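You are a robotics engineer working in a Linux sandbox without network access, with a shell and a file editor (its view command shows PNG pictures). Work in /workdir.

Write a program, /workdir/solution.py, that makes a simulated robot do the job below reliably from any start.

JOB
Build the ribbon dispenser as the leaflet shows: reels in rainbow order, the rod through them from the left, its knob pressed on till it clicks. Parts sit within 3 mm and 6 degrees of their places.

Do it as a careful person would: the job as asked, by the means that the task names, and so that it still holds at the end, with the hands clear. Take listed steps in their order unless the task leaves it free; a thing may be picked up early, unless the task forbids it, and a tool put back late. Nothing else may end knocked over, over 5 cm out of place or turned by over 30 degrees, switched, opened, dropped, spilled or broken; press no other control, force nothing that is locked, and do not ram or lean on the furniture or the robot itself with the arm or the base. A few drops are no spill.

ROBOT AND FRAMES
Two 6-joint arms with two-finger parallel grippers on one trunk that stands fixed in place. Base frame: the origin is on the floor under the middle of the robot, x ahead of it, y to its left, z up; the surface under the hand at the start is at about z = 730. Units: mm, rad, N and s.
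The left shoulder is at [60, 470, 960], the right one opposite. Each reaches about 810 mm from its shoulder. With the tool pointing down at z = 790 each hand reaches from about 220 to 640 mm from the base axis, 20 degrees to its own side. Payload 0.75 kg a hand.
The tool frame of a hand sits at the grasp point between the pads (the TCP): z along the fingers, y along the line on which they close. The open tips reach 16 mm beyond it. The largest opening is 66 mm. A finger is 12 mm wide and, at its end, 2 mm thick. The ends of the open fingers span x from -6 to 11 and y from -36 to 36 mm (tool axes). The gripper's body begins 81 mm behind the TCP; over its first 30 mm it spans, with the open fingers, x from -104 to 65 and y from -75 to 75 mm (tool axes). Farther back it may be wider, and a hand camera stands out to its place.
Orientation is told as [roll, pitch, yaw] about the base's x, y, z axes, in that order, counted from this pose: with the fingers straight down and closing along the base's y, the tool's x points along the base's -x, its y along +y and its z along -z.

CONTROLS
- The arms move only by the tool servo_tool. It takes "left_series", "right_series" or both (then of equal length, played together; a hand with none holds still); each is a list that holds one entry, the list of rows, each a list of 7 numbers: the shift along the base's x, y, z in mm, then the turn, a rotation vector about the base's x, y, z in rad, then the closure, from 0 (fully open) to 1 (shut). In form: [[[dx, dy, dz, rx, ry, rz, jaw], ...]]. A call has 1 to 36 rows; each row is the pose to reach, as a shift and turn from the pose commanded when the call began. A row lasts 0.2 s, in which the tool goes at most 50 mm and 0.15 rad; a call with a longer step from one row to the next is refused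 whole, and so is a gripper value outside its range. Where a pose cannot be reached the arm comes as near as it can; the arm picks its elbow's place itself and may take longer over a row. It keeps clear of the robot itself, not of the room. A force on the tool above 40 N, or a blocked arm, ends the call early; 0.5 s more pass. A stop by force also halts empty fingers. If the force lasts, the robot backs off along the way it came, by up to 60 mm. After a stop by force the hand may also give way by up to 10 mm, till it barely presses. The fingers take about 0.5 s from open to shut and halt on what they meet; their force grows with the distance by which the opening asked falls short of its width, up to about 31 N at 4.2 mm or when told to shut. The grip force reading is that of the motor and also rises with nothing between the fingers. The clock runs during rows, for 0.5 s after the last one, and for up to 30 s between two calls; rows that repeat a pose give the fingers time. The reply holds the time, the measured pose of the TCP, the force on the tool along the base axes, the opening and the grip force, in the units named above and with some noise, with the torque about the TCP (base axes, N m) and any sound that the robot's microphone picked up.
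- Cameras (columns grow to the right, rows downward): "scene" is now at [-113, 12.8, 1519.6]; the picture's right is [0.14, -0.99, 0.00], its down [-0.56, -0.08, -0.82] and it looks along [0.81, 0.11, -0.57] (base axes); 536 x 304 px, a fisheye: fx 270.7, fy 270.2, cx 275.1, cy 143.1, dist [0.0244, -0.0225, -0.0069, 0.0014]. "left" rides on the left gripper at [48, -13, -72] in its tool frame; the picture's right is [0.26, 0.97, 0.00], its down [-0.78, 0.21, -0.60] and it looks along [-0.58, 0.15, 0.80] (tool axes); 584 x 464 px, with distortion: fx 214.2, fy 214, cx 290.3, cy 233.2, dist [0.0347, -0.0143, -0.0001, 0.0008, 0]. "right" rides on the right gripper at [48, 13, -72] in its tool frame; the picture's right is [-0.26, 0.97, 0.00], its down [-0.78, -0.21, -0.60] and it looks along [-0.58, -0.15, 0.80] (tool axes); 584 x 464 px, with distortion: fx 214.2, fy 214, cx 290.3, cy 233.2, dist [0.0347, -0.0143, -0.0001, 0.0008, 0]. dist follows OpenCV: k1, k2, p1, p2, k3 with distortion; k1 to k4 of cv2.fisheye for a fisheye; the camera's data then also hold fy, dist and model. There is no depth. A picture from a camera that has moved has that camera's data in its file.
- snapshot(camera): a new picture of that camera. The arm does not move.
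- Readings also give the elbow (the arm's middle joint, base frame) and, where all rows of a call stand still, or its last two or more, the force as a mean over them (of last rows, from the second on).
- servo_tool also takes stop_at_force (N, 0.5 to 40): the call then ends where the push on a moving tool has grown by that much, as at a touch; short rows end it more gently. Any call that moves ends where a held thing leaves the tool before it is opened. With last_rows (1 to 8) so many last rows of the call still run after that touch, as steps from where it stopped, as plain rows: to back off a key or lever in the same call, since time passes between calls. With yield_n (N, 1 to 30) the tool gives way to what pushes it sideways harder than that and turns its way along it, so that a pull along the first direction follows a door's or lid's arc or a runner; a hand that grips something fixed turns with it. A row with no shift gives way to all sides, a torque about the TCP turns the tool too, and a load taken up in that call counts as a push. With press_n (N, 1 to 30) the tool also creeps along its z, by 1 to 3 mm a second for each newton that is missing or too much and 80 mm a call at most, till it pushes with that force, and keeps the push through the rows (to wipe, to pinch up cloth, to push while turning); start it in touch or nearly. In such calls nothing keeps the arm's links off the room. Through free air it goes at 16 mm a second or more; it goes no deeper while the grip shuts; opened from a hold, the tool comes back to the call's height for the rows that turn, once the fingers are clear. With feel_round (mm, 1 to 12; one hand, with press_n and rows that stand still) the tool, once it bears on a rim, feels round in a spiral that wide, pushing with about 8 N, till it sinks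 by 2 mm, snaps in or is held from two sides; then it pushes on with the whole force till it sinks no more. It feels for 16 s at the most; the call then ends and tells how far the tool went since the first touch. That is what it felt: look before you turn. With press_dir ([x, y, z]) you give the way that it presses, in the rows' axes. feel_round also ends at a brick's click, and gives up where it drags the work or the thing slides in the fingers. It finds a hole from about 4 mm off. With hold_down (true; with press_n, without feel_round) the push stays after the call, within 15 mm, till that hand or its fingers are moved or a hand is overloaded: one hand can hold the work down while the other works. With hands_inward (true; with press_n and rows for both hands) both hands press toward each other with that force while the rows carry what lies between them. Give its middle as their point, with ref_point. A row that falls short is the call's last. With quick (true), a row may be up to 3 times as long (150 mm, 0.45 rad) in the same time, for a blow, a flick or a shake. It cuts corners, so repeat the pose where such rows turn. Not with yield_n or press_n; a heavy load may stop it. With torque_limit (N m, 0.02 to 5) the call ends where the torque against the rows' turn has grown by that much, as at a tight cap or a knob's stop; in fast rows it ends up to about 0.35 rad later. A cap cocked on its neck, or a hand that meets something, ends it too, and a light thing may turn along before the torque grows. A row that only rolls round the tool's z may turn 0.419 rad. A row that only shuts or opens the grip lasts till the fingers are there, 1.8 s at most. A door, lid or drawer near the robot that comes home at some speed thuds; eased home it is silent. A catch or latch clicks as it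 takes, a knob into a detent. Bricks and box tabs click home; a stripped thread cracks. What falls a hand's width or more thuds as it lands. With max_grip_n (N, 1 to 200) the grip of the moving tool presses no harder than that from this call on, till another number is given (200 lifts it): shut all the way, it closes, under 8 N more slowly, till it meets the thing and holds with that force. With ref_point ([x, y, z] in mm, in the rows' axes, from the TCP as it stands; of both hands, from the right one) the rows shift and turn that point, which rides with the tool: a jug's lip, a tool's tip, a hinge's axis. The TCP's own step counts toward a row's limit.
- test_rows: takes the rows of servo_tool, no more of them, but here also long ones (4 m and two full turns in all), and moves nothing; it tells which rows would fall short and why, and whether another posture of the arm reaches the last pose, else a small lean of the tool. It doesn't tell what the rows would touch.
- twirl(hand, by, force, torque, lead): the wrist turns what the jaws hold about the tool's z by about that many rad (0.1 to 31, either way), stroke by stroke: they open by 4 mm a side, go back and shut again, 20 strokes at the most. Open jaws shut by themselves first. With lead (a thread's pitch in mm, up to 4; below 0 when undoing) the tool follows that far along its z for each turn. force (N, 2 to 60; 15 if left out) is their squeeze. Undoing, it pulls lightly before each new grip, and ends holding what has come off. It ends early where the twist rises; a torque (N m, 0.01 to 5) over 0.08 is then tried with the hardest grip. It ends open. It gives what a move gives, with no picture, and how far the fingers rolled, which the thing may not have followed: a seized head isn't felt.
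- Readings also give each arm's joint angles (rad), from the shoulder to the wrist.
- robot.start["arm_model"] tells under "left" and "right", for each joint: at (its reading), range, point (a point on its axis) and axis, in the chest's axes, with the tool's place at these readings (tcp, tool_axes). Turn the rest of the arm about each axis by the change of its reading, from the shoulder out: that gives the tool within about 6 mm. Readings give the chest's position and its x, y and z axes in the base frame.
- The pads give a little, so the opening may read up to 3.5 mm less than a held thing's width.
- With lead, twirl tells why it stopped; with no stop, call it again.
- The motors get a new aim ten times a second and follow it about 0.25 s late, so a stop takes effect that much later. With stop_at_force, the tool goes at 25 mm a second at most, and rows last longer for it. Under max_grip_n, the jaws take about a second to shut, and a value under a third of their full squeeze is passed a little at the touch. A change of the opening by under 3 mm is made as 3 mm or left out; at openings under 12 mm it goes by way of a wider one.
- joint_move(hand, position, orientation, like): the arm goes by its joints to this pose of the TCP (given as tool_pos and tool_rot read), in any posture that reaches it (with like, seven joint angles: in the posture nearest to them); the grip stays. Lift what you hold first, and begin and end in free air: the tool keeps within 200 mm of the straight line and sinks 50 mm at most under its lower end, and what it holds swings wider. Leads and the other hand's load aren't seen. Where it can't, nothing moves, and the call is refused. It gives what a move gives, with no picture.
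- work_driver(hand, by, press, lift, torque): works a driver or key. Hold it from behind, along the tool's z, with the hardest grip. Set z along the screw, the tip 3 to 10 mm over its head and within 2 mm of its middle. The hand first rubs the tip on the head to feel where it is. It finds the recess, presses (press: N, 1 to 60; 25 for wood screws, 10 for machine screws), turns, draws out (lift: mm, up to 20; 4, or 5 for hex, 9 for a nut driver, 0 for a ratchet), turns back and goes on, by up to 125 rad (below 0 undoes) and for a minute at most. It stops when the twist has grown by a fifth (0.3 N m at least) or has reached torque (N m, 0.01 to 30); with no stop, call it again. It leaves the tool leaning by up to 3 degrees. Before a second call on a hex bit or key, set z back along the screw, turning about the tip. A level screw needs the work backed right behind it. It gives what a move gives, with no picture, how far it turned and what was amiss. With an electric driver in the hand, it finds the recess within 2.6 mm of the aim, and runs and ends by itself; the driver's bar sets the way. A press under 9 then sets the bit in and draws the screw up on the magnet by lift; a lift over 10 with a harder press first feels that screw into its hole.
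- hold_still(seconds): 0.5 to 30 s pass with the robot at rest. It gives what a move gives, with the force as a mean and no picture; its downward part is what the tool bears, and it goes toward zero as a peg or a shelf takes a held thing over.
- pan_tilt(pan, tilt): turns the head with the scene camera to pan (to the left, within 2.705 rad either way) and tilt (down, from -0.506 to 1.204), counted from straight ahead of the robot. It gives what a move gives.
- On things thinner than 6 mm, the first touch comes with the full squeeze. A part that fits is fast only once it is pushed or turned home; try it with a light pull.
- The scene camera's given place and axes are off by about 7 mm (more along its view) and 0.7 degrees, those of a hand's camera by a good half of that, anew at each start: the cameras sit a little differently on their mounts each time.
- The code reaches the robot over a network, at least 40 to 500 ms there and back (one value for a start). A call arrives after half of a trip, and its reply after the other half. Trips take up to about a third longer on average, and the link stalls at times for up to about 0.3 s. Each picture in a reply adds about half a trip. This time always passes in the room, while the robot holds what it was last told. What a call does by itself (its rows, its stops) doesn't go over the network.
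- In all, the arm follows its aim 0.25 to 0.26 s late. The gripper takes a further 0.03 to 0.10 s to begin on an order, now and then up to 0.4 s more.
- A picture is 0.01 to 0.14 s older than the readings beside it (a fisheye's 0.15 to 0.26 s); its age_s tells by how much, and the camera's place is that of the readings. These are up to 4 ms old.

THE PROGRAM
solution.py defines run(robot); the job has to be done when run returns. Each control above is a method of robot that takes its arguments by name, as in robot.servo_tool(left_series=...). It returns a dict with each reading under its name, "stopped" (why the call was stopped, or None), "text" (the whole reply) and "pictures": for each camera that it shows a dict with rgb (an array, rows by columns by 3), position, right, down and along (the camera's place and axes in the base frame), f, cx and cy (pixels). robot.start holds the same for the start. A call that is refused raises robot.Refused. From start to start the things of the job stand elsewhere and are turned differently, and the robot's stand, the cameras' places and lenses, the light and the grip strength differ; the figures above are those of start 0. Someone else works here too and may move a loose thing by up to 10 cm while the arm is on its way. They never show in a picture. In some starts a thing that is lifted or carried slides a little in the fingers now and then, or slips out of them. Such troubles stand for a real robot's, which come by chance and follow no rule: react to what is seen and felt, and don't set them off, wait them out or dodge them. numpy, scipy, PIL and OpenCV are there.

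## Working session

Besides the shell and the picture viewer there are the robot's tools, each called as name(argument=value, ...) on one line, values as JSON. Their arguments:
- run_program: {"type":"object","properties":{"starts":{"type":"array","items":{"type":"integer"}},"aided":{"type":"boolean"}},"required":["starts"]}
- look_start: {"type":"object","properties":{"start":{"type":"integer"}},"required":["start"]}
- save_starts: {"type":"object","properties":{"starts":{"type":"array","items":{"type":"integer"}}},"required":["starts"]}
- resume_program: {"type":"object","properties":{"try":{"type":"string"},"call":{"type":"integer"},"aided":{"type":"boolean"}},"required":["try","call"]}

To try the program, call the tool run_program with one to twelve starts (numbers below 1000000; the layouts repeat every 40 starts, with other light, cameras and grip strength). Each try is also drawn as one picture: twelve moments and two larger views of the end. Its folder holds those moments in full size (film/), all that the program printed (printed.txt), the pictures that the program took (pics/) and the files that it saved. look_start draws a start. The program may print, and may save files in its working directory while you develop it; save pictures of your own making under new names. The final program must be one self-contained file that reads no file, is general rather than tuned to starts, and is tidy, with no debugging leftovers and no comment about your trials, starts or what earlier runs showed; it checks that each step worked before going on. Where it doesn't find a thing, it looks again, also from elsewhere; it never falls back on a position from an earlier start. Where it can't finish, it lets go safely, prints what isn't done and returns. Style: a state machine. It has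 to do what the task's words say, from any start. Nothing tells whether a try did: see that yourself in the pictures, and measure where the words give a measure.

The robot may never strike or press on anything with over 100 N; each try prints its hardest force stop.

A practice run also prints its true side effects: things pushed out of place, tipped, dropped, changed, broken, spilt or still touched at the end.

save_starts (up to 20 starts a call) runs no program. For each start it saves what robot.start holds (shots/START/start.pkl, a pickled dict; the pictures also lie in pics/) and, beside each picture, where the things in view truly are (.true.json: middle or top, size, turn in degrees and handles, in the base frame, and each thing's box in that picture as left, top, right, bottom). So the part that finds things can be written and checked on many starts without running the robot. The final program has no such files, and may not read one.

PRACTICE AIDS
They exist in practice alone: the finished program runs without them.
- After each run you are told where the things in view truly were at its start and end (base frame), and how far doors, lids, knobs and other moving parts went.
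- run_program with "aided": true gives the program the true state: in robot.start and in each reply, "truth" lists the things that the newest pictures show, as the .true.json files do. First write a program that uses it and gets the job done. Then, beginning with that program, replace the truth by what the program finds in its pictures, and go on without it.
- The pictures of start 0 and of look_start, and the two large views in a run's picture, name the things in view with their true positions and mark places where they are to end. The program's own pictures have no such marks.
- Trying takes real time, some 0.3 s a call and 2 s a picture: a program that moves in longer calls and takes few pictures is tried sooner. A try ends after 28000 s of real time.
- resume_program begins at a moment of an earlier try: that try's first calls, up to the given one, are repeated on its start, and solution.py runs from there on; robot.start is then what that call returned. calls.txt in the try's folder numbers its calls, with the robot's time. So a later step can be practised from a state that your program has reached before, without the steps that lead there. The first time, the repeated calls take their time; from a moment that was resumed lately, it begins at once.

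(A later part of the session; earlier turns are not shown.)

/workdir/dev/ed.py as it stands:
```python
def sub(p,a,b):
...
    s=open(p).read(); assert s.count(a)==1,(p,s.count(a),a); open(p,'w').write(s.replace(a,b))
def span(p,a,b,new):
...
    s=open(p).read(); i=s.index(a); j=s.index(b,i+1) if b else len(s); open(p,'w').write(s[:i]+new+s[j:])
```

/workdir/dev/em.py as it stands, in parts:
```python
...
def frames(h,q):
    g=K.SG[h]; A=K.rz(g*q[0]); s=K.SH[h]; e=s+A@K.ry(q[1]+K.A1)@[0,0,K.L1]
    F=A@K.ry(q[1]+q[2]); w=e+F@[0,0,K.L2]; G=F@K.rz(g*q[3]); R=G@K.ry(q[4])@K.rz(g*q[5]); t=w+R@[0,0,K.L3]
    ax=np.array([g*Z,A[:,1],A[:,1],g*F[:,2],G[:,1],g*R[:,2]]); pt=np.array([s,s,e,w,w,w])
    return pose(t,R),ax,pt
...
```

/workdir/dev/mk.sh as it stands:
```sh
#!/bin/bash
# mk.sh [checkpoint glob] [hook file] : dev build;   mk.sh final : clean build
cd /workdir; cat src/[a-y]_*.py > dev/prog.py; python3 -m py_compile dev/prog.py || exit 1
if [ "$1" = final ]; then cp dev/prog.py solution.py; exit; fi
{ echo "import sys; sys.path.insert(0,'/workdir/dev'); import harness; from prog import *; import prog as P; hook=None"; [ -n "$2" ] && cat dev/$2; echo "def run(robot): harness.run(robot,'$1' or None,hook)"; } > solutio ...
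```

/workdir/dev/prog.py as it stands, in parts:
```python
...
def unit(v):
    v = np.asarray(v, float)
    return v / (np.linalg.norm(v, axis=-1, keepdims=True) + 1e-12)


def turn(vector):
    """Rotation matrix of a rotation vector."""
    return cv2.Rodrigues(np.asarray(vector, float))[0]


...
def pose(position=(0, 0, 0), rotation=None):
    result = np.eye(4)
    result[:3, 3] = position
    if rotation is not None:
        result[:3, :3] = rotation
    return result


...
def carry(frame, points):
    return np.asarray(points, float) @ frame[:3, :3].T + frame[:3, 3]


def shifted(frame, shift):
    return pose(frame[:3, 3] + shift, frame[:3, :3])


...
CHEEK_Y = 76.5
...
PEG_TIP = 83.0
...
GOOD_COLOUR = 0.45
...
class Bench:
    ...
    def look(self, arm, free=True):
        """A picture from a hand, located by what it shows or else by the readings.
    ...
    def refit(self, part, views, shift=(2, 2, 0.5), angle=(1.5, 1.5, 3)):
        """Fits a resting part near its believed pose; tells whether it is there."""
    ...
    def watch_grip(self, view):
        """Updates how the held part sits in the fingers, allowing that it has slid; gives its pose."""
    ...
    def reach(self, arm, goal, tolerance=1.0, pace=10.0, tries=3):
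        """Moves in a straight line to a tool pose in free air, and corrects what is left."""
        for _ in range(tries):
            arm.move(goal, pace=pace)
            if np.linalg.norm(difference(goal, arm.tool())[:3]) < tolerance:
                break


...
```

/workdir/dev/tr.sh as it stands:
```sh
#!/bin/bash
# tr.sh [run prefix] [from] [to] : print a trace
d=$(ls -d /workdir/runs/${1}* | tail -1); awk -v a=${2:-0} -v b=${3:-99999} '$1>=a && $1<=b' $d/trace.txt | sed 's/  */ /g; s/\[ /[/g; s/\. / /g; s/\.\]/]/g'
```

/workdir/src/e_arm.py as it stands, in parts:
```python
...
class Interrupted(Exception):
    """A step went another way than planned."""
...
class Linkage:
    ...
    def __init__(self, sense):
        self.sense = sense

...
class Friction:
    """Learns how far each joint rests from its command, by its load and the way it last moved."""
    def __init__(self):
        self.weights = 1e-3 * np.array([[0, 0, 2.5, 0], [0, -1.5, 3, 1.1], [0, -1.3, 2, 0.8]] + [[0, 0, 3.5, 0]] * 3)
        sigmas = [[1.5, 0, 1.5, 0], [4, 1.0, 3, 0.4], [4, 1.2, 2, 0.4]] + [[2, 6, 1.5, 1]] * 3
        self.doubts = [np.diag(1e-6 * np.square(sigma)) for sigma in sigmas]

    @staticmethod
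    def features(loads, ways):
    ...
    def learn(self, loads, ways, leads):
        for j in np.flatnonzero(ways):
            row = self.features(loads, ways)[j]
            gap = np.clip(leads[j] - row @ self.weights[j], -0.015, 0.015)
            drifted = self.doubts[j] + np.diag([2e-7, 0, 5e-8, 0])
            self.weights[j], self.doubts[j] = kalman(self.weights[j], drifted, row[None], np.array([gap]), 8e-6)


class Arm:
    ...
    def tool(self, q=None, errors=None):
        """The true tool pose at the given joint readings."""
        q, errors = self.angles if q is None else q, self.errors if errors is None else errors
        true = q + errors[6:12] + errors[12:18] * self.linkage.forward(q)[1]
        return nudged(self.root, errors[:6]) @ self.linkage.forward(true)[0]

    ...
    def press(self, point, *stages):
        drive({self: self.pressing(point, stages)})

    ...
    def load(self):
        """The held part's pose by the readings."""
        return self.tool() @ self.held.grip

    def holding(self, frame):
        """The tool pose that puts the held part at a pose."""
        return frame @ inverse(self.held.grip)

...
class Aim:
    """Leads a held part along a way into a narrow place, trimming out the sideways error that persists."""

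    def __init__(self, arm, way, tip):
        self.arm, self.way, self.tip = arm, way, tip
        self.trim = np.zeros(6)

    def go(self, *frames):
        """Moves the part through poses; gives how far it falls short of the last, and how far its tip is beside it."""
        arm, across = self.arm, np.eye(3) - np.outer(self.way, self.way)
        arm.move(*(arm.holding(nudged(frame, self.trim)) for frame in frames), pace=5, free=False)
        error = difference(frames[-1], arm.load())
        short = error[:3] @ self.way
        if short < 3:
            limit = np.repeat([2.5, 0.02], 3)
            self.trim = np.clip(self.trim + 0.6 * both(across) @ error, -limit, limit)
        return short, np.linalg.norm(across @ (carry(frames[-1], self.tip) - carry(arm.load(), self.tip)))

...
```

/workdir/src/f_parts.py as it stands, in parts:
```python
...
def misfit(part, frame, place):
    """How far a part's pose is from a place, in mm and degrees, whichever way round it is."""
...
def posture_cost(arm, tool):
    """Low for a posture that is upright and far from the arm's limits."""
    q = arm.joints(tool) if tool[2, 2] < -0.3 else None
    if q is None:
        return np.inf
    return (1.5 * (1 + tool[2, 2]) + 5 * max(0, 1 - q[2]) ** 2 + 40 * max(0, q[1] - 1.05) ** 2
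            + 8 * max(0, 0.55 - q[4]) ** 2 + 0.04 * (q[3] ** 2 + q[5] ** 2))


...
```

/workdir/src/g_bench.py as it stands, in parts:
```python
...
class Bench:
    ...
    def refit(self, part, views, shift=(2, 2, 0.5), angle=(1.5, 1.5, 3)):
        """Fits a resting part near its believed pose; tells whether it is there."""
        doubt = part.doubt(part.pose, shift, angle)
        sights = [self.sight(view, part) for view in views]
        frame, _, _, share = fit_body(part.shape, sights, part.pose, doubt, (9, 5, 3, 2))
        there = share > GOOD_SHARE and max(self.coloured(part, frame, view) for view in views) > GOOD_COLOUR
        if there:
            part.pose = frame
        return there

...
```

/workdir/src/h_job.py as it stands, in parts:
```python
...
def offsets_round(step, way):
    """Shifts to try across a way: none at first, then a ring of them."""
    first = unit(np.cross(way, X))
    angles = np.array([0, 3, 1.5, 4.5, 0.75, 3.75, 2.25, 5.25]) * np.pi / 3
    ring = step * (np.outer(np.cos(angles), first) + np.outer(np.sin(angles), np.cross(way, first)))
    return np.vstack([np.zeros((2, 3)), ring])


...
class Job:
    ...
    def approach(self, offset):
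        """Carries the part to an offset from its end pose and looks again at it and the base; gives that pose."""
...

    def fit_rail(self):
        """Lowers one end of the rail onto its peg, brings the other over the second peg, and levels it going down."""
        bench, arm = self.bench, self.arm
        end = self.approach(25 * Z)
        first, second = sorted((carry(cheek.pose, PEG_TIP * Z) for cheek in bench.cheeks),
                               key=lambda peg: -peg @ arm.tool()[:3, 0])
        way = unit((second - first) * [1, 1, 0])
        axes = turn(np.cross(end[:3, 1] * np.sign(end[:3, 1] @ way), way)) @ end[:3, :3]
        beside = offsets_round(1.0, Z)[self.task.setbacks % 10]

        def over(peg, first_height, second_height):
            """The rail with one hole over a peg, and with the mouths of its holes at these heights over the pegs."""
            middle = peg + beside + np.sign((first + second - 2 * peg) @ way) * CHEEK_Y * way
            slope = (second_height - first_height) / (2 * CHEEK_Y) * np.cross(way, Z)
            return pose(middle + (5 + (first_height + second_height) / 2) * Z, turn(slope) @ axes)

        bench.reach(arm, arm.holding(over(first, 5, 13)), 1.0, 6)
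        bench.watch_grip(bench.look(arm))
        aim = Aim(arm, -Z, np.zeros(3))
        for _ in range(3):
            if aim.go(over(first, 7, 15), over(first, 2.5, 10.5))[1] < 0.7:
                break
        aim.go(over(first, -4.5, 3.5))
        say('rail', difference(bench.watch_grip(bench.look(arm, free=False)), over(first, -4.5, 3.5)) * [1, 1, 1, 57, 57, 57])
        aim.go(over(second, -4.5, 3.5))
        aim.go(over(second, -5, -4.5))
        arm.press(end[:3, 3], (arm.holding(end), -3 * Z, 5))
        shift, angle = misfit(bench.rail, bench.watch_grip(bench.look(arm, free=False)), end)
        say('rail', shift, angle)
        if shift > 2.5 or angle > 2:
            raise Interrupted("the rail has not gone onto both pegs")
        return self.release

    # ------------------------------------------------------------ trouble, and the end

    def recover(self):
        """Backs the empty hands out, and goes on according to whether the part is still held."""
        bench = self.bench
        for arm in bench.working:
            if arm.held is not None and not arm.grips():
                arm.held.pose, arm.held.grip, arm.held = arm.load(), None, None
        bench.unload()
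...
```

```bash
cd /workdir/dev; cat > e1.py <<'E'
from ed import *
sub('e_arm.py','''        self.doubts = [np.diag(1e-6 * np.square(sigma)) for sigma in sigmas]
''','''        self.doubts = [np.diag(1e-6 * np.square(sigma)) for sigma in sigmas]
        self.scatter = 1e-6 * np.square([2.0, 3.0, 4.5, 2.0, 4.0, 2.0])
''')
sub('e_arm.py','''row[None], np.array([gap]), 8e-6)''','''row[None], np.array([gap]), self.scatter[j])''')
sub('e_arm.py','''    def __init__(self, arm, way, tip):
        self.arm, self.way, self.tip = arm, way, tip
''','''    def __init__(self, arm, way, *tips):
        self.arm, self.way, self.tips = arm, way, tips
''')
sub('e_arm.py','''gives how far it falls short of the last, and how far its tip is beside it''','''gives how far it falls short of the last, and how far a tip is beside it''')
sub('e_arm.py','''np.linalg.norm(across @ (carry(frames[-1], self.tip) - carry(arm.load(), self.tip)))''','''np.linalg.norm((carry(frames[-1], self.tips) - carry(arm.load(), self.tips)) @ across, axis=1).max()''')
sub('f_parts.py','''5 * max(0, 1 - q[2]) ** 2''','''2.5 * max(0, 1.4 - q[2]) ** 2''')
span('h_job.py','    def fit_rail(self):','    # ------------------------------------------------------------ trouble','''    def fit_rail(self):
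        """Lowers the rail onto the pegs, one end a little ahead of the other, and presses it level."""
        bench, arm = self.bench, self.arm
        end = self.approach(25 * Z)
        bench.reach(arm, arm.holding(shifted(end, 18 * Z)), 1.5, 6)
        view = bench.look(arm)
        bench.watch_grip(view)
        for cheek in bench.cheeks:
            bench.refit(cheek, [view], (0.3, 0.3, 0.1), (0.3, 0.2, 0.2))
        first, second = sorted((carry(cheek.pose, PEG_TIP * Z) for cheek in bench.cheeks),
                               key=lambda peg: -peg @ arm.tool()[:3, 0])
        way = unit((second - first) * [1, 1, 0])
        axes = turn(np.cross(end[:3, 1] * np.sign(end[:3, 1] @ way), way)) @ end[:3, :3]
        beside = offsets_round(1.0, Z)[self.task.setbacks % 10]

        def over(share, height):
            """The tilted rail with its lower hole so high over the first peg, and shifted by a share toward the second."""
            middle = first + CHEEK_Y * way + share * (second - first - 2 * CHEEK_Y * way) * [1, 1, 0] + beside
            return pose(middle + (7 + height) * Z, turn(2 / CHEEK_Y * np.cross(way, Z)) @ axes)

        aim = Aim(arm, -Z, CHEEK_Y * Y, -CHEEK_Y * Y)
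        for _ in range(5):
            if aim.go(over(0.3, 10), over(0.3, 4))[1] < 0.7:
                break
        aim.go(over(0.3, -1), over(0.7, -3), over(0.7, -8))
        arm.press(end[:3, 3], (arm.holding(pose(np.r_[over(0.5, 0)[:2, 3], end[2, 3]], axes)), -3 * Z, 5))
        shift, angle = misfit(bench.rail, bench.watch_grip(bench.look(arm, free=False)), end)
        say('rail', shift, angle)
        if shift > 2.5 or angle > 2:
            raise Interrupted("the rail has not gone onto both pegs")
        return self.release

''')
E
PYTHONPATH=. python3 e1.py; cat > k9.py <<'E'
def hook(job,state):
    for a in job.bench.arms: a.friction.scatter=Friction().scatter
E
./mk.sh '024*/ck/308_fit_rail.pkl' k9.py; cat ed.py
```

```text
def sub(p,a,b):
    p='/workdir/src/'+p.replace('.py','')+'.py' if '/' not in p else p
    s=open(p).read(); assert s.count(a)==1,(p,s.count(a),a); open(p,'w').write(s.replace(a,b))
def span(p,a,b,new):
    p='/workdir/src/'+p.replace('.py','')+'.py' if '/' not in p else p
    s=open(p).read(); i=s.index(a); j=s.index(b,i+1) if b else len(s); open(p,'w').write(s[:i]+new+s[j:])
```

resume_program(try="024_start0", call=308)

```text
start 0: the program ran to its end; ended at 707 s after 22 calls; force stops 0; side effects: none; picture: runs/027_start0/film.png
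truly, at the start (base frame, mm): end cheek middle [575.0, 260.0, 777.0], turned -90.0 degrees; end cheek middle [575.0, 180.0, 777.0], turned -90.0 degrees; red satin reel middle [575.0, -290.0, 763.0], turned 9.0 degrees; orange satin reel middle [475.0, -350.0, 763.0], turned 10.0 degrees; yellow satin reel middle [475.0, -230.0, 763.0], turned 15.0 degrees; green satin reel middle [575.0, -230.0, 763.0], turned 11.0 degrees; blue satin reel middle [475.0, -290.0, 763.0], turned 12.0 degrees; purple satin reel middle [575.0, -350.0, 763.0], turned 7.0 degrees; reel rod middle [404.0, 217.0, 753.0], turned 0.0 degrees; tie rail middle [396.0, -19.0, 741.0], turned 73.0 degrees; rod knob middle [371.0, -290.0, 747.0], turned 180.0 degrees; ribbon project board middle [470.0, -30.0, 741.0], turned -90.0 degrees; dispenser base middle [500.0, -50.0, 752.0], turned -90.0 degrees; folded yellow t-shirt middle [505.0, -554.0, 761.0], turned -89.0 degrees; folded yellow t-shirt middle [515.0, -550.0, 740.0], turned -91.0 degrees
truly, at the end (base frame, mm): end cheek middle [500.0, 25.0, 781.0], turned -90.0 degrees; end cheek middle [500.0, -128.0, 781.0], turned -90.0 degrees; red satin reel middle [500.0, 5.0, 779.0], turned 0.0 degrees; orange satin reel middle [500.0, -18.0, 779.0], turned -180.0 degrees; yellow satin reel middle [500.0, -40.0, 779.0], turned 0.0 degrees; green satin reel middle [500.0, -63.0, 779.0], turned 0.0 degrees; blue satin reel middle [500.0, -85.0, 779.0], turned 0.0 degrees; purple satin reel middle [500.0, -108.0, 779.0], turned 0.0 degrees; reel rod middle [500.0, -48.0, 778.0], turned 0.0 degrees; tie rail middle [500.0, -51.0, 819.0], turned 90.0 degrees; folded yellow t-shirt middle [505.0, -554.0, 761.0], turned -89.0 degrees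; folded yellow t-shirt middle [515.0, -550.0, 740.0], turned -91.0 degrees
the green reel is not seen where it was left
the dispenser is built
```

```bash
cd /workdir/dev; ./tr.sh 027 | grep -v -e colour -e ' cam ' | sed 's/ sd \[.*//'
```

```text
308 0 STATE fit_rail tie rail
309 660 move r 25 at [-1.6 -19.1 124.1] err [-1 0.5 0.3 -0 0.2 0 ] F [1 1 2]
310 660 fit BASE 135 0.73 [0 0.1 -0.1 0 0.1 0 ]
310 660 fit RAIL 97 0.67 [0 0 -0.1 -0 0 0 ]
310 660 fit RAIL 100 0.69 [-0.4 -0 0 0 0.2 0 ]
311 662 move r 2 at [0.2 -20.7 116.5] err [0.6 -1.1 -0.2 -0 0.1 -0.1] F [-1 1 1]
312 662 fit RAIL 92 0.64 [-0 0 -0 0.1 0.1 -0 ]
312 662 fit RAIL 94 0.67 [-0.2 0.1 -0.2 -0.2 0.3 0 ]
312 662 fit CHEEK 13 0.64 [0 -0 -0 0 0 0.1]
312 662 fit CHEEK 16 0.68 [-0 0 0 -0 -0 0]
313 664 move r 5 at [-0.7 -21.2 109.9] err [-0.6 -1.3 -3.4 -0.4 0.5 0.1] F [-6 -4 0]
313 664 aim short -3.5 beside 1.7 trim [0.4 0.9 0 0.2 -0.3 0 ]
314 666 move r 5 at [-1.3 -19.4 110.1] err [-1.5 -0.4 -3.1 -0.3 0.1 -0.1] F [1 1 1]
314 666 aim short -3.1 beside 1.2 trim [1.1 0.6 0 0.3 -0.2 0 ]
315 668 move r 5 at [0.2 -18.6 113.3] err [-0.7 0.7 0.2 -0 0 0.1] F [0 0 2]
315 668 aim short 0.2 beside 1.4 trim [0.8 -0.2 0 0.1 -0.1 0 ]
316 669 move r 4 at [-0.6 -21 108.6] err [-1.2 -0.9 -4.7 -0.5 0 0.1] F [2 2 2]
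316 669 aim short -4.8 beside 1.3 trim [1.1 0.5 0 0.3 -0.1 0 ]
317 671 move r 6 at [1.2 -20 112.8] err [0.3 -0.6 -0.3 -0.1 0.1 -0 ] F [-1 0 1]
317 671 aim short -0.3 beside 1.4 trim [0.3 0.6 0 0.2 -0.1 0 ]
318 673 move r 5 at [-0.5 -20.6 99.5] err [-0.6 -1.4 -1.7 -0.4 -0 0.2] F [-1 -1 1]
318 673 aim short -1.9 beside 1.1 trim [0.5 1.1 0 0.3 -0 0 ]
319 675 press r err [0.3 0.7 0.3 -0 0.1 0.2] want [-0 -0 -3] F [-6 -4 4]
320 675 fit RAIL 97 0.66 [-0 -0 0 -0.3 0.1 0.1]
320 675 fit RAIL 98 0.67 [-0.1 -0 0.1 -0.5 0.1 0.1]
320 675 rail 0.4732379712895284 0.3084619348887658
320 675 STATE release tie rail
322 678 jaw r 38 38.0
323 681 move r 9 at [2.5 -27 149.7] err [0.9 -0.3 -0.2 -0.3 -0.2 -0.1] F [2 1 -2]
323 681 STATE check tie rail
324 681 fit RAIL 136 0.70 [0.6 0.7 0.2 -0.1 -0.1 -0.1]
324 681 STATE choose tie rail
324 681 STATE inspect tie rail
325 689 move r 33 at [-65 -33.9 101.2] err [-0.1 -2.4 -2.4 -0.4 0 -0.1] F [-2 -4 0]
327 693 move r 15 at [-64.3 59.2 104.4] err [0.6 0.7 0.8 0.2 0.1 0.2] F [-4 -7 0]
328 693 fit BASE 443 0.67 [0 -0 0.1 -0.1 -0.3 -0 ]
328 693 fit CHEEK 72 0.73 [0.1 -0.4 -0.3 -0.1 0.3 -0.7]
328 693 fit CHEEK 86 0.70 [-0.3 0.1 0.2 -0.2 0.4 0.9]
328 693 fit REELS["red"] 71 0.59 [-0.1 0.2 0.1 0.1 0 0.6]
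328 693 fit REELS["orange"] 38 0.42 [-0.3 -0.1 -0.1 -0.2 -0 -0.3]
328 693 fit REELS["yellow"] 64 0.43 [0.1 0.1 -0.5 0.3 -0 0.3]
328 693 fit REELS["green"] 43 0.52 [0.2 0.1 -0.4 0.1 0 0.2]
328 693 PRINT the green reel is not seen where it was left
328 693 fit REELS["blue"] 42 0.53 [-0.1 0 -0.2 0.2 -0 -0 ]
328 693 fit REELS["purple"] 55 0.49 [-0.1 -0.1 -0.3 -0 -0 -0.3]
328 693 fit ROD 23 0.61 [0.1 0.2 -0.2 0.1 -0 -0.1]
328 693 fit KNOB 4 0.51 [-0.1 -0.2 -0 0.1 0 -0.1]
328 693 fit RAIL 212 0.72 [0.3 0.1 -0.5 -0.1 0.1 -0.4]
328 693 STATE choose tie rail
328 693 STATE finish tie rail
330 707 move r 54 at [-171.7 -359.1 254.1] err [-0.8 0.7 -0.3 0 -0 0.2] F [4 1 0]
330 707 STATE report tie rail
330 707 PRINT the dispenser is built
330 707 END real 50 s
```

```bash
cd /workdir/dev; ./tr.sh 027 328 328 | sed 's/ sd \[.*//' | grep -A2 green; cat ../src/c_vision.py | sed -n 1,400p
```

```text
328 693 fit REELS["green"] 43 0.52 [0.2 0.1 -0.4 0.1 0 0.2]
328 693 colour 0.34
328 693 colour 0.00
328 693 PRINT the green reel is not seen where it was left
328 693 fit REELS["blue"] 42 0.53 [-0.1 0 -0.2 0.2 -0 -0 ]
328 693 colour 0.57


# ---------------------------------------------------------------- seeing

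def cast(eye, rays, bodies):
    """First hit of unit rays on (shape, pose) bodies: its distance, body, colour and normal."""
    reach = np.full(len(rays), np.inf)
    which = np.full(len(rays), -1)
    colour = np.zeros((len(rays), 3))
    normal = np.zeros((len(rays), 3))
    for number, (shape, frame) in enumerate(bodies):
        origin, local = carry(inverse(frame), eye), rays @ frame[:3, :3]
        offsets = shape.middles - origin
        along = offsets @ local.T
        beyond = ((offsets ** 2).sum(1) - shape.radii ** 2)[:, None]
        close = (beyond < 0) | ((along > 0) & (along ** 2 > beyond))
        for i in np.flatnonzero(close.any(1)):
            planes, chosen = shape.pieces[i].planes, np.flatnonzero(close[i])
            slope = local[chosen] @ planes[:, :3].T + 1e-12
            cross = -(planes[:, :3] @ origin + planes[:, 3]) / slope
            entries = np.where(slope < 0, cross, -np.inf)
            face, entry = entries.argmax(1), entries.max(1)
            hit = (entry < np.where(slope > 0, cross, np.inf).min(1)) & (entry > 0) & (entry < reach[chosen])
            chosen = chosen[hit]
            reach[chosen], which[chosen], colour[chosen] = entry[hit], number, shape.colours[i]
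            normal[chosen] = planes[face[hit], :3] @ frame[:3, :3].T
    return reach, which, colour, normal


def tint(rgb):
    """Hue and saturation as a vector that does not depend on brightness."""
    logs = np.log(np.maximum(rgb, 0) + 8.0)
    return logs - logs.mean(-1, keepdims=True)


class View:
    """A picture with its lens. Image points are those of an ideal pinhole camera, counted from its axis."""

    def __init__(self, picture):
        self.rgb = np.asarray(picture["rgb"], np.float32)
        self.f = picture["f"]
        self.scale = np.array([picture["f"], picture["fy"]])
        self.centre = np.array([picture["cx"], picture["cy"]])
        self.dist = np.asarray(picture["dist"], float)
        self.fisheye = picture["model"] == "fisheye"
        axes = nearest_rotation(np.c_[picture["right"], picture["down"], picture["along"]])
        self.given = pose(picture["position"], axes)
        self.pose = self.covariance = self.located = self.neutral = self.light = None
        self.arm = self.angles = self.tool = None

    def pixels(self, points):
        flat, k = points / self.f, self.dist
        x, y = flat[..., 0], flat[..., 1]
        r2 = x * x + y * y
        if self.fisheye:
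            r = np.sqrt(r2) + 1e-9
            t = np.arctan(r)
            bent = flat * (t * (1 + k[0] * t ** 2 + k[1] * t ** 4 + k[2] * t ** 6 + k[3] * t ** 8) / r)[..., None]
        else:
            capped = np.minimum(r2, 3.6)
            gain = 1 + k[0] * capped + k[1] * capped ** 2 + k[4] * capped ** 3
            bent = np.stack([x * gain + 2 * k[2] * x * y + k[3] * (r2 + 2 * x * x),
                             y * gain + k[2] * (r2 + 2 * y * y) + 2 * k[3] * x * y], -1)
        return bent * self.scale + self.centre

    def project(self, points):
        """Image points and depths of points in the board frame."""
        local = (points - self.pose[:3, 3]) @ self.pose[:3, :3]
        return self.f * local[..., :2] / np.maximum(local[..., 2:], 1e-3), local[..., 2]

    def rays(self, points):
        return unit(np.c_[points, np.full(len(points), self.f)]) @ self.pose[:3, :3].T

    def shows(self, points, depth, margin=5):
        pixels = self.pixels(np.clip(points, -2000, 2000))
        inside = (pixels > margin) & (pixels < np.array(self.rgb.shape[1::-1]) - 1 - margin)
        return inside.all(-1) & (depth > 8)

    def sample(self, points):
        pixels = self.pixels(points).astype(np.float32)
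        grid = pixels.reshape(len(points), -1, 2)
        found = cv2.remap(self.rgb, grid, None, cv2.INTER_LINEAR, borderMode=cv2.BORDER_REPLICATE)
        return found.reshape(*pixels.shape[:-1], 3)

    def across(self, points, tangents):
        """Image points, image normals and depths of samples on edges."""
        spots, depth = self.project(points)
        way = unit(self.project(points + 0.05 * tangents)[0] - spots)
        return spots, np.c_[-way[:, 1], way[:, 0]], depth

    def profiles(self, spots, normals, reach, length):
        """Colours along each normal in half pixels, averaged along the edge."""
        offsets = np.arange(-reach, reach + 0.1, 0.5)
        ways = np.c_[normals[:, 1], -normals[:, 0]]
        along = np.linspace(-length, length, 2 * round(length) + 1)
        points = (spots[:, None, None] + offsets[:, None, None] * normals[:, None, None]
                  + along[:, None] * ways[:, None, None])
        return offsets, self.sample(points).mean(2)

    def pull(self, points, normals):
        """How far each image point moves along its normal per mm that its point moves."""
        spots, depth = self.project(points)
        local = np.c_[self.f * normals, -(spots * normals).sum(1)] / np.maximum(depth, 1)[:, None]
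        return local @ self.pose[:3, :3].T


def peaks(offsets, response, floor):
    """Local maxima of each row: their places to a fraction of a pixel, and their heights."""
    a, b, c = response[:, :-2], response[:, 1:-1], response[:, 2:]
    found = (b > a) & (b >= c) & (b > floor)
    places = offsets[1:-1] + 0.25 * (a - c) / np.minimum(a - 2 * b + c, -1e-9) * found
    return places, b * found


class Traces:
    """Samples on the model's lines in one view, each with the lines in the picture that it may match."""

    def __init__(self, points, spots, normals, places, merits, trust=0.0):
        order = np.argsort(-merits * np.exp(-(places / max(np.abs(places).max(initial=1), 1)) ** 2), axis=1)[:, :4]
        self.points, self.normals, self.trust = points, normals, trust
        self.places = np.take_along_axis(places, order, 1) + (spots * normals).sum(1)[:, None]
        self.merits = np.take_along_axis(merits, order, 1)

    def match(self, view, points, width):
        """Each sample's way to its best line in pixels, and the weight of that match."""
        gaps = self.places - (view.project(points)[0] * self.normals).sum(1)[:, None]
        weights = self.merits / (1 + (gaps / width) ** 2) ** 2
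        best = weights.argmax(1)[:, None]
        return np.take_along_axis(gaps, best, 1)[:, 0], np.take_along_axis(weights, best, 1)[:, 0]


def no_traces():
    return Traces(np.empty((0, 3)), np.empty((0, 2)), np.empty((0, 2)), np.empty((0, 4)), np.empty((0, 4)))


def thinned(spots, normals, cell):
    """Indices of one sample per image cell and direction."""
    heading = np.round(np.arctan2(normals[:, 1], normals[:, 0]) * 4 / np.pi) % 4
    keys = np.c_[np.floor(spots / cell), heading] @ [8192, 4, 1]
    return np.unique(keys, return_index=True)[1]


def edge_traces(view, traced, bodies, reach, cell=3.0):
    """Traces of the visible edges of the bodies with the given indices."""
    eye, rows = view.pose[:3, 3], []
    for number in traced:
        shape, frame = bodies[number]
        edges = shape.edges
        sight = unit(carry(inverse(frame), eye) - edges[:, :3])
        first, second = (sight * edges[:, 6:9]).sum(1), (sight * edges[:, 9:]).sum(1)
        sharp = (edges[:, 6:9] * edges[:, 9:]).sum(1) < 0.87
        keep = ((first * second < 0) | (sharp & (first > 0))) & (np.abs((sight * edges[:, 3:6]).sum(1)) < 0.96)
        rows.append(np.c_[carry(frame, edges[keep, :3]), edges[keep, 3:6] @ frame[:3, :3].T])
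    rows = np.vstack(rows)
    spots, normals, depth = view.across(rows[:, :3], rows[:, 3:])
    keep = view.shows(spots, depth)
    points, spots, normals = rows[keep, :3], spots[keep], normals[keep]
    distance = np.linalg.norm(points - eye, axis=1)
    keep = cast(eye, view.rays(spots), bodies)[0] > distance - 1.5
    keep = np.flatnonzero(keep)[thinned(spots[keep], normals[keep], cell)]
    if len(keep) == 0:
        return no_traces()
    points, spots, normals, distance = points[keep], spots[keep], normals[keep], distance[keep]

    steps = np.array([-3.2, -1.0, 1.0, 3.2])
    beside = (spots[:, None] + steps[:, None] * normals[:, None]).reshape(-1, 2)
    far, _, colour, facing = (a.reshape(len(spots), 4, -1) for a in cast(eye, view.rays(beside), bodies))
    finger = (colour == COLOURS["black"]).all(2) & (far[..., 0] < distance[:, None] + 3)
    unknown = np.isinf(far[:, 1:3, 0]).any(1)
    shade = colour * (0.75 + 0.25 * facing[..., 2:])
    hue = np.where(unknown[:, None], 0, tint(colour[:, 2]) - tint(colour[:, 1]))
    light = np.where(unknown, 0, np.log((shade[:, 2].sum(1) + 1) / (shade[:, 1].sum(1) + 1)))
    distinct = (colour[:, 1] != colour[:, 2]).any(1)
    crease = (facing[:, 1] * facing[:, 2]).sum(1) < 0.6
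    crowded = (colour[:, 0] != colour[:, 1]).any(1) | (colour[:, 2] != colour[:, 3]).any(1)
    trust = np.where(distinct, 1.0, 0.4 * crease) * np.where(crowded, 0.35, 1.0) * ~finger.any(1)
    keep = trust > 0
    if not keep.any():
        return no_traces()
    points, spots, normals, hue, light, trust = (a[keep] for a in (points, spots, normals, hue, light, trust))

    offsets, colours = view.profiles(spots, normals, reach + 3, 1.5)
    slope = 2 * gaussian_filter1d(colours, 1.6, axis=1, order=1, mode="nearest")
    relative = (slope / (colours + 8))[:, 1:-1]
    places, heights = peaks(offsets, np.linalg.norm(slope, axis=2), 1.5)
    strength = np.linalg.norm(relative, axis=2)
    merits = (heights > 0) * (np.abs(places) <= reach) * strength ** 2 / (strength ** 2 + 0.07 ** 2)
    hue_size = np.linalg.norm(hue, axis=1)[:, None]
    hue_seen = (relative * unit(hue)[:, None]).sum(2) / (hue_size * 0.06 + 1e-9)
    merits *= np.where(hue_size > 0.2, np.clip(hue_seen, 0.05, 1), 1)
    merits *= np.where((np.abs(light) > 0.55)[:, None] & (relative.sum(2) * light[:, None] < 0), 0.25, 1)
    return Traces(points, spots, normals, places, merits * trust[:, None], trust.sum())


def grid_samples():
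    xs, ys = (np.arange(low + GRID_PITCH, high - 1, GRID_PITCH) for low, high in (MAT[:2], MAT[2:]))
    parts = (0.28 * GRID_PITCH, 0.5 * GRID_PITCH, 0.72 * GRID_PITCH)
    along_y = [(x, y + d, 0, *Y) for x in xs for y in ys[:-1] for d in parts]
    return np.array(along_y + [(x + d, y, 0, *X) for x in xs[:-1] for y in ys for d in parts])


GRID = grid_samples()


def grid_traces(view, bodies, reach):
    """Traces of the thin lines on the mat."""
    points, tangents = GRID[:, :3], GRID[:, 3:]
    spots, normals, depth = view.across(points, tangents)
    pitch = np.abs((view.pull(points, normals) * np.cross(tangents, Z)).sum(1)) * GRID_PITCH
    keep = np.flatnonzero(view.shows(spots, depth, 8) & (pitch > 9))
    keep = keep[thinned(spots[keep], normals[keep], 6)]
    beside = (spots[keep, None] + np.array([-4, 4])[:, None] * normals[keep, None]).reshape(-1, 2)
    colour = cast(view.pose[:3, 3], view.rays(beside), bodies)[2].reshape(-1, 2, 3)
    keep = keep[(colour == COLOURS["mat"]).all((1, 2))]
    if len(keep) == 0:
        return no_traces()
    offsets, colours = view.profiles(spots[keep], normals[keep], reach + 5, 3.5)
    grey = np.log(colours.mean(2) + 8)
    places, heights = peaks(offsets, -4 * gaussian_filter1d(grey, 2.6, axis=1, order=2, mode="nearest"), 0.002)
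    smooth = gaussian_filter1d(grey, 1.5, axis=1, mode="nearest")
    even = np.abs(np.roll(smooth, 7, 1) - np.roll(smooth, -7, 1))[:, 1:-1] < 0.1
    within = np.abs(places) <= np.minimum(reach, pitch[keep, None] / 2)
    merits = even * within * heights ** 2 / (heights ** 2 + 0.008 ** 2)
    return Traces(points[keep], spots[keep], normals[keep], places, merits)


def solve(frame, prior, covariance, terms, reach, rounds=4):
    """Robust least squares for one pose; terms(frame, width) gives the rows, gaps and weights of the matches."""
    stiffness = np.linalg.inv(covariance)
    for width in np.geomspace(max(0.45 * reach, 0.7), max(0.2 * reach, 0.7), rounds):
        rows, gaps, weights = terms(frame, width)
        weights = weights / (1.3 * width) ** 2
        information = rows.T @ (rows * weights[:, None]) + stiffness
        change = np.linalg.solve(information, rows.T @ (gaps * weights) + stiffness @ difference(prior, frame))
        frame = nudged(frame, change)
    return frame, np.linalg.inv(information)


def fit_camera(view, bodies, fixed, prior, covariance, reaches, start=None):
    """Sets the view's pose from the mat's lines and the fixed bodies.

    Returns the score of the matches, and the shares of the edges and of the mat's lines that match."""
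    view.pose = prior if start is None else start
    for reach in reaches:
        sets = [edge_traces(view, fixed, bodies, reach, 3.0 if reach < 5 else 6.0)]
        if reach < 10:
            sets.append(grid_traces(view, bodies, reach))

        def terms(frame, width):
            view.pose = frame
            parts = []
            for traces in sets:
                pull = -view.pull(traces.points, traces.normals)
                rows = np.c_[pull, np.cross(traces.points - frame[:3, 3], pull)]
                parts.append((rows, *traces.match(view, traces.points, width)))
            return [np.concatenate(column) for column in zip(*parts)]

        view.pose, view.covariance = solve(view.pose, prior, covariance, terms, reach)
    matched = [traces.match(view, traces.points, 1.0)[1].sum() for traces in sets]
    return sum(matched), matched[0] / (sets[0].trust + 5), matched[1] / (len(sets[1].points) + 20)


def fit_body(shape, sights, prior, covariance, reaches, start=None):
    """Pose of a shape from (view, other bodies, carrier pose) sights, in the frame of its carrier.

    Returns the pose, its covariance, and the score and share of matches."""
    frame = prior if start is None else start
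    for reach in reaches:
        sets = []
        for view, bodies, carrier in sights:
            traces = edge_traces(view, [0], [(shape, carrier @ frame)] + bodies, reach, 2.0)
            sets.append((view, carrier, traces, carry(inverse(carrier @ frame), traces.points)))

        def terms(frame, width):
            parts = []
            for view, carrier, traces, local in sets:
                points = carry(carrier @ frame, local)
                pull = view.pull(points, traces.normals) @ carrier[:3, :3]
                rows = np.c_[pull, np.cross(local @ frame[:3, :3].T, pull)]
                parts.append((rows, *traces.match(view, points, width)))
            return [np.concatenate(column) for column in zip(*parts)]

        frame, result = solve(frame, prior, covariance, terms, reach)
    score = terms(frame, 1.0)[2].sum()
    return frame, result, score, score / (sum(traces.trust for _, _, traces, _ in sets) + 3)
```

```bash
cd /workdir/dev; cat ../src/d_search.py
```

```text
# ---------------------------------------------------------------- searching

GOOD_SHARE = 0.33
GOOD_COLOUR = 0.45


def softened(view, sigma):
    """A copy of the view with a blurred picture."""
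    result = copy.copy(view)
    result.rgb = cv2.GaussianBlur(view.rgb, (0, 0), sigma)
    return result


def correlation(a, b, valid):
    count = valid.sum(-1, keepdims=True) + 1e-9
    a, b = ((v - (v * valid).sum(-1, keepdims=True) / count) * valid for v in (a, b))
    return (a * b).sum(-1) / np.sqrt((a * a).sum(-1) * (b * b).sum(-1) + 1e-9)


def match_board(view, camera, bodies, shifts, yaws, grain):
    """Slides the kit's pattern of colour and light over the picture; gives the best camera pose and its match."""
    eye = camera[:3, 3]
    ground = np.array(list(itertools.product(np.arange(MAT[0] - 30, MAT[1] + 31, grain),
                                             np.arange(MAT[2] - 30, MAT[3] + 31, grain), [-6.0])))
    rays = unit(ground - eye)
    distance, which, colour, _ = cast(eye, rays, bodies)
    points = np.where(which[:, None] < 0, ground, eye + rays * np.nan_to_num(distance, posinf=0)[:, None])
    mat, table = (colour == COLOURS["mat"]).all(1), which < 0
    chroma = np.minimum(np.linalg.norm(tint(colour), axis=1), 0.8) * ~table
    soft = softened(view, 0.4 * grain * view.f / np.linalg.norm(eye))
    results = []
    for yaw, group in itertools.product(yaws, np.array_split(shifts, len(shifts) // 200 + 1)):
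        soft.pose = turned_about(camera, eye, yaw * Z)
        spots, depth = soft.project(points - group[:, None])
        seen = soft.sample(spots)
        valid = soft.shows(spots, depth) & (seen.max(2) > 45)
        hues, ground_seen = tint(seen), (valid & mat)[..., None]
        hues -= (hues * ground_seen).sum(1, keepdims=True) / (ground_seen.sum(1, keepdims=True) + 1e-9)
        scores = (0.75 * correlation(np.minimum(np.linalg.norm(hues, axis=2), 0.6), chroma, valid & ~table)
                  + 0.25 * correlation(np.log(seen.mean(2) + 8), table, valid & (mat | table)))
        scores *= np.minimum(valid.mean(1) / 0.4, 1)
        results.append((scores.max(), shifted(soft.pose, group[scores.argmax()])))
    return max(results, key=lambda result: result[0])[::-1]


def lattice(half_x, half_y, step):
    return np.array(list(itertools.product(np.arange(-half_x, half_x + 0.1, step),
                                           np.arange(-half_y, half_y + 0.1, step), [0.0])))


def find_board(view, bodies):
    """The board's rough pose in the robot's frame from a head picture, and how well it matches."""
    camera = shifted(view.given, -np.array([450, 0, TABLE_HEIGHT + 6]))
    camera, _ = match_board(view, camera, bodies, lattice(180, 288, 18), [0], 16)
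    camera, match = match_board(view, camera, bodies, lattice(18, 18, 6), np.radians([-8, -4, 0, 4, 8]), 10)
    return view.given @ inverse(camera), match


def image_doubt(view, camera, covariance):
    """How many pixels the kit may lie from where it is expected."""
    shift, angle = np.sqrt(np.trace(covariance[:3, :3])), np.sqrt(np.trace(covariance[3:, 3:]))
    return view.f * (shift / max(camera[2, 3], 80) + angle)


def track(view, bodies, prior, covariance):
    """Fits the view's pose from a close prior; tells whether it fits."""
    _, edges, lines = fit_camera(view, bodies, [0, 1], prior, 3 * covariance + spread(0.8, 0.25), (6, 3, 2))
    change = difference(view.pose, prior)
    surprise = change @ np.linalg.solve(covariance + 6 * view.covariance + spread(1.0, 0.3), change)
    return max(edges, lines) > 0.8 * GOOD_SHARE and surprise < 40


def locate(view, bodies, prior, covariance):
    """Searches for the view's pose round a wide prior; tells whether it is found."""
    centre = prior
    if image_doubt(view, prior, covariance) > 15:
        centre = match_board(view, prior, bodies, lattice(48, 48, 8), np.radians([-6, -3, 0, 3, 6]), 12)[0]
        centre = match_board(view, centre, bodies, lattice(6, 6, 3), np.radians([-1.5, 0, 1.5]), 7)[0]
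    draws, best = np.random.default_rng(0), (0, 0, prior, covariance)
    for attempt in range(14):
        change = draws.normal(size=6) * [3, 3, 3, 0.025, 0.025, 0.02] * (attempt > 0)
        change[:3] -= np.cross(change[3:], -centre[2, 3] * Z)
        score, share, _ = fit_camera(view, bodies, [0, 1], prior, 3 * covariance + spread(2, 0.8), (16, 11, 7, 4, 2),
                                     nudged(centre, change))
        again = np.abs(difference(view.pose, best[2])[:3]).max() < 1
        best = max(best, (score, share, view.pose, view.covariance), key=lambda result: result[0])
        if again and best[1] > GOOD_SHARE:
            break
    _, share, view.pose, view.covariance = best
    return share > GOOD_SHARE


def balance(view, bodies):
    """Notes the mat's tint and light in a located view; colours are judged against them."""
    spots, depth = view.project(GRID[::3, :3] + [6, 6, 0])
    spots = spots[view.shows(spots, depth)]
    mat = (cast(view.pose[:3, 3], view.rays(spots), bodies)[2] == COLOURS["mat"]).all(1)
    seen = view.sample(spots[mat]) if mat.sum() > 10 else np.full((1, 3), 100.0)
    view.neutral, view.light = np.median(tint(seen), 0), np.median(seen.mean(1))


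def resembles(view, seen, colours):
    """Which of the seen colours may be those of the model."""
    hues, wanted = tint(seen) - view.neutral, tint(np.asarray(colours, float))
    size, light = np.linalg.norm(wanted, axis=-1), seen.mean(1) / view.light
    coloured = ((hues * unit(wanted)).sum(1) > 0.35 * size) & ((unit(hues) * unit(wanted)).sum(1) > 0.88) & (light > 0.25)
    return np.where(size > 0.15, coloured, (light > 1.3) & (np.linalg.norm(hues, axis=1) < 0.25))


def face_colours(view, shape, frame, bodies):
    """The seen and the modelled colours on the visible faces of a shape."""
    spots, depth = view.project(carry(frame, shape.corners))
    low, high = np.clip(spots.min(0), -450, 450), np.clip(spots.max(0), -450, 450)
    spots = np.array(list(itertools.product(*np.linspace(low, high, 36).T)))
    spots = spots[view.shows(spots, np.full(len(spots), depth.max()))]
    _, which, colours, normals = cast(view.pose[:3, 3], view.rays(spots), [(shape, frame)] + bodies)
    shaded_white = (colours == COLOURS["white"]).all(1) & (normals[:, 2] < 0.5)
    keep = (which == 0) & (colours.max(1, initial=0) > 125) & ~shaded_white
    return (view.sample(spots[keep]) if keep.any() else np.empty((0, 3))), colours[keep]


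def evidence_map(view, bodies, colour, height, step):
    """A plan of the table at a height: +1 where an unknown thing has the colour, -1 where it has not, 0 if hidden."""
    xs, ys = np.arange(MAT[0] - 25, MAT[1] + 90, step), np.arange(MAT[2] - 50, MAT[3] + 40, step)
    points = np.stack([*np.meshgrid(xs, ys, indexing="ij"), np.full((len(xs), len(ys)), height)], -1)
    spots, depth = view.project(points)
    valid = view.shows(spots, depth) & (depth < 420)
    _, which, expected, _ = cast(view.pose[:3, 3], view.rays(spots[valid]), bodies)
    bare = (expected == COLOURS["mat"]).all(1) | ((which < 0) & (colour != "white"))
    alike = resembles(view, softened(view, 0.7).sample(spots)[valid], COLOURS[colour])
    evidence = np.zeros(valid.shape, np.float32)
    evidence[valid] = bare * np.where(alike, 1.0, -1.0)
    return evidence, points[0, 0]


def sightings(view, bodies, shape, colour, rests, step=2.5):
    """Likely poses of a thing lying somewhere in view, best first, each with the share of its outline that is filled."""
    eye, results = view.pose[:3, 3], []
    height = 8.0
    evidence, corner = evidence_map(view, bodies, colour, height, step)
    blobs = cv2.morphologyEx((evidence > 0).astype(np.uint8), cv2.MORPH_OPEN, np.ones((3, 3), np.uint8))
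    _, _, stats, centres = cv2.connectedComponentsWithStats(blobs)
    evidence = cv2.copyMakeBorder(evidence, 100, 100, 100, 100, cv2.BORDER_CONSTANT)
    for blob in np.argsort(-stats[1:, cv2.CC_STAT_AREA])[:3] + 1:
        row, column = np.round(centres[blob, ::-1]).astype(int)
        spot = corner + step * np.array([row, column, 0])
        window = evidence[row + 20:row + 181, column + 20:column + 181]
        for rest, yaw in itertools.product(rests, np.radians(np.arange(0, 360, 7.5))):
            frame = pose(rotation=turn(yaw * Z)) @ rest
            middle = carry(frame, shape.corners).mean(0)
            frame = shifted(frame, (eye + (spot - eye) * (eye[2] - middle[2]) / (eye[2] - height) - middle) * [1, 1, 0])
            stencil = np.zeros((121, 121), np.uint8)
            for piece in shape.pieces:
                rays = carry(frame, piece.corners) - eye
                flat = (eye + rays * (height - eye[2]) / rays[:, 2:] - spot)[:, 1::-1] / step + 60
                cv2.fillConvexPoly(stencil, cv2.convexHull(np.round(8 * flat).astype(np.int32)), 1, shift=3)
            rim = cv2.dilate(stencil, np.ones((7, 7), np.uint8)) - stencil
            scores = (cv2.matchTemplate(window, stencil.astype(np.float32), cv2.TM_CCORR)
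                      - cv2.matchTemplate(np.maximum(window, 0), rim.astype(np.float32), cv2.TM_CCORR))
            _, score, _, (x, y) = cv2.minMaxLoc(scores)
            results.append((score, score / stencil.sum(), shifted(frame, step * np.array([y - 20, x - 20, 0]))))
    return [result[1:] for result in sorted(results, key=lambda result: -result[0])]
```

```bash
cd /workdir/dev; cat > e1.py <<'E'
from ed import *
sub('g_bench.py','for view in views) > GOOD_COLOUR','for view in views) > GOOD_COLOUR / 2')
E
PYTHONPATH=. python3 e1.py; ./mk.sh; cat ../solution.py
```

```text
import sys; sys.path.insert(0,'/workdir/dev'); import harness; from prog import *; import prog as P; hook=None
def run(robot): harness.run(robot,'' or None,hook)
```

run_program(starts=[2,3,9])

```text
start 2: the program ran to its end; ended at 753 s after 364 calls; force stops 0; side effects: none; picture: runs/028_start2/film.png
truly, at the start (base frame, mm): end cheek middle [575.0, 160.0, 777.0], turned -90.0 degrees; end cheek middle [575.0, 80.0, 777.0], turned -90.0 degrees; red satin reel middle [575.0, -390.0, 763.0], turned 8.0 degrees; orange satin reel middle [475.0, -450.0, 763.0], turned 10.0 degrees; yellow satin reel middle [475.0, -330.0, 763.0], turned 14.0 degrees; green satin reel middle [575.0, -330.0, 763.0], turned 10.0 degrees; blue satin reel middle [475.0, -390.0, 763.0], turned 11.0 degrees; purple satin reel middle [575.0, -450.0, 763.0], turned 7.0 degrees; reel rod middle [404.0, 117.0, 753.0], turned 0.0 degrees; tie rail middle [365.0, -150.0, 741.0], turned -92.0 degrees; rod knob middle [371.0, -390.0, 747.0], turned 180.0 degrees; ribbon project board middle [470.0, -130.0, 741.0], turned -90.0 degrees; dispenser base middle [500.0, -150.0, 752.0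], turned -90.0 degrees; folded yellow t-shirt middle [505.0, -655.0, 761.0], turned -89.0 degrees; folded yellow t-shirt middle [515.0, -651.0, 740.0], turned -91.0 degrees
truly, at the end (base frame, mm): end cheek middle [499.0, -74.0, 781.0], turned -90.0 degrees; end cheek middle [500.0, -227.0, 781.0], turned -90.0 degrees; red satin reel middle [499.0, -93.0, 779.0], turned 0.0 degrees; orange satin reel middle [499.0, -116.0, 779.0], turned 0.0 degrees; yellow satin reel middle [499.0, -138.0, 779.0], turned 0.0 degrees; green satin reel middle [499.0, -162.0, 779.0], turned 0.0 degrees; blue satin reel middle [499.0, -185.0, 779.0], turned 0.0 degrees; purple satin reel middle [499.0, -207.0, 779.0], turned 0.0 degrees; reel rod middle [499.0, -146.0, 778.0], turned 1.0 degrees; tie rail middle [500.0, -151.0, 819.0], turned -90.0 degrees; folded yellow t-shirt middle [505.0, -655.0, 761.0], turned -89.0 degrees; folded yellow t-shirt middle [515.0, -651.0, 740.0], turned -91.0 degrees; dispenser base middle [499.0, -150.0, 752.0], turned -90.0 degrees; ribbon project board middle [470.0, -130.0, 741.0], turned -90.0 degrees
stopped in row 5 (right hand): the arm was blocked; the commanded pose is now the measured one
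the dispenser is built

start 3: the program ran to its end; ended at 704 s after 340 calls; force stops 0; side effects: none; picture: runs/028_start3/film.png
truly, at the start (base frame, mm): end cheek middle [475.0, 210.0, 777.0], turned -90.0 degrees; end cheek middle [475.0, 130.0, 777.0], turned -90.0 degrees; red satin reel middle [475.0, -340.0, 763.0], turned 10.0 degrees; orange satin reel middle [375.0, -400.0, 763.0], turned 11.0 degrees; yellow satin reel middle [375.0, -280.0, 763.0], turned 17.0 degrees; green satin reel middle [475.0, -280.0, 763.0], turned 13.0 degrees; blue satin reel middle [375.0, -340.0, 763.0], turned 13.0 degrees; purple satin reel middle [475.0, -400.0, 763.0], turned 8.0 degrees; reel rod middle [304.0, 167.0, 753.0], turned 0.0 degrees; tie rail middle [263.0, -199.0, 741.0], turned -33.0 degrees; rod knob middle [271.0, -340.0, 747.0], turned 180.0 degrees; dispenser base middle [400.0, -100.0, 752.0], turned -90.0 degrees; ribbon project board middle [370.0, -80.0, 741.0], turned -90.0 degrees; folded yellow t-shirt middle [405.0, -605.0, 761.0], turned -89.0 degrees; folded yellow t-shirt middle [415.0, -601.0, 740.0], turned -91.0 degrees; yellow t-shirt middle [717.0, -559.0, 766.0], its own corners (two of the hem, then the upper outer ends) [[796.0, -555.0, 735.0], [724.0, -563.0, 735.0], [668.0, -461.0, 735.0], [772.0, -636.0, 735.0]], the middle of its top edge [633.0, -536.0, 739.0], 20% lying open
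truly, at the end (base frame, mm): end cheek middle [399.0, -24.0, 781.0], turned -90.0 degrees; end cheek middle [399.0, -177.0, 781.0], turned -90.0 degrees; red satin reel middle [399.0, -43.0, 779.0], turned 0.0 degrees; orange satin reel middle [399.0, -67.0, 779.0], turned 0.0 degrees; yellow satin reel middle [399.0, -89.0, 779.0], turned 0.0 degrees; green satin reel middle [399.0, -112.0, 779.0], turned -180.0 degrees; blue satin reel middle [399.0, -134.0, 779.0], turned 0.0 degrees; purple satin reel middle [399.0, -158.0, 779.0], turned -180.0 degrees; reel rod middle [400.0, -97.0, 778.0], turned 0.0 degrees; tie rail middle [399.0, -101.0, 819.0], turned 90.0 degrees; rod knob middle [400.0, -193.0, 778.0], turned 180.0 degrees; folded yellow t-shirt middle [405.0, -605.0, 761.0], turned -89.0 degrees; folded yellow t-shirt middle [415.0, -601.0, 740.0], turned -91.0 degrees; dispenser base middle [399.0, -100.0, 752.0], turned -90.0 degrees; ribbon project board middle [369.0, -80.0, 741.0], turned -90.0 degrees
the rail has not gone onto both pegs
the knob is not seen where it was left
the dispenser is built

start 9: the program ran to its end; ended at 879 s after 341 calls; force stops 0; side effects: none; picture: runs/028_start9/film.png
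truly, at the start (base frame, mm): end cheek middle [625.0, 310.0, 777.0], turned -90.0 degrees; end cheek middle [625.0, 230.0, 777.0], turned -90.0 degrees; red satin reel middle [625.0, -240.0, 763.0], turned 9.0 degrees; orange satin reel middle [525.0, -300.0, 763.0], turned 11.0 degrees; yellow satin reel middle [525.0, -180.0, 763.0], turned 16.0 degrees; green satin reel middle [625.0, -180.0, 763.0], turned 12.0 degrees; blue satin reel middle [525.0, -240.0, 763.0], turned 13.0 degrees; purple satin reel middle [625.0, -300.0, 763.0], turned 8.0 degrees; reel rod middle [454.0, 267.0, 753.0], turned 0.0 degrees; tie rail middle [436.0, -73.0, 741.0], turned -111.0 degrees; rod knob middle [421.0, -240.0, 747.0], turned 180.0 degrees; ribbon project board middle [520.0, 20.0, 741.0], turned -90.0 degrees; dispenser base middle [550.0, 0.0, 752.0], turned -90.0 degrees; folded yellow t-shirt middle [555.0, -504.0, 761.0], turned -89.0 degrees; folded yellow t-shirt middle [565.0, -500.0, 740.0], turned -91.0 degrees
truly, at the end (base frame, mm): end cheek middle [550.0, 76.0, 781.0], turned -90.0 degrees; end cheek middle [550.0, -77.0, 781.0], turned -90.0 degrees; red satin reel middle [550.0, 57.0, 779.0], turned 0.0 degrees; orange satin reel middle [550.0, 33.0, 779.0], turned 0.0 degrees; yellow satin reel middle [550.0, 11.0, 779.0], turned 0.0 degrees; green satin reel middle [550.0, -12.0, 779.0], turned 0.0 degrees; blue satin reel middle [550.0, -34.0, 779.0], turned 0.0 degrees; purple satin reel middle [550.0, -57.0, 779.0], turned 0.0 degrees; reel rod middle [549.0, 4.0, 778.0], turned 0.0 degrees; tie rail middle [550.0, 0.0, 819.0], turned -90.0 degrees; folded yellow t-shirt middle [555.0, -504.0, 761.0], turned -89.0 degrees; folded yellow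 t-shirt middle [565.0, -500.0, 740.0], turned -91.0 degrees
the rod is not seen where it was left
the dispenser is built
```

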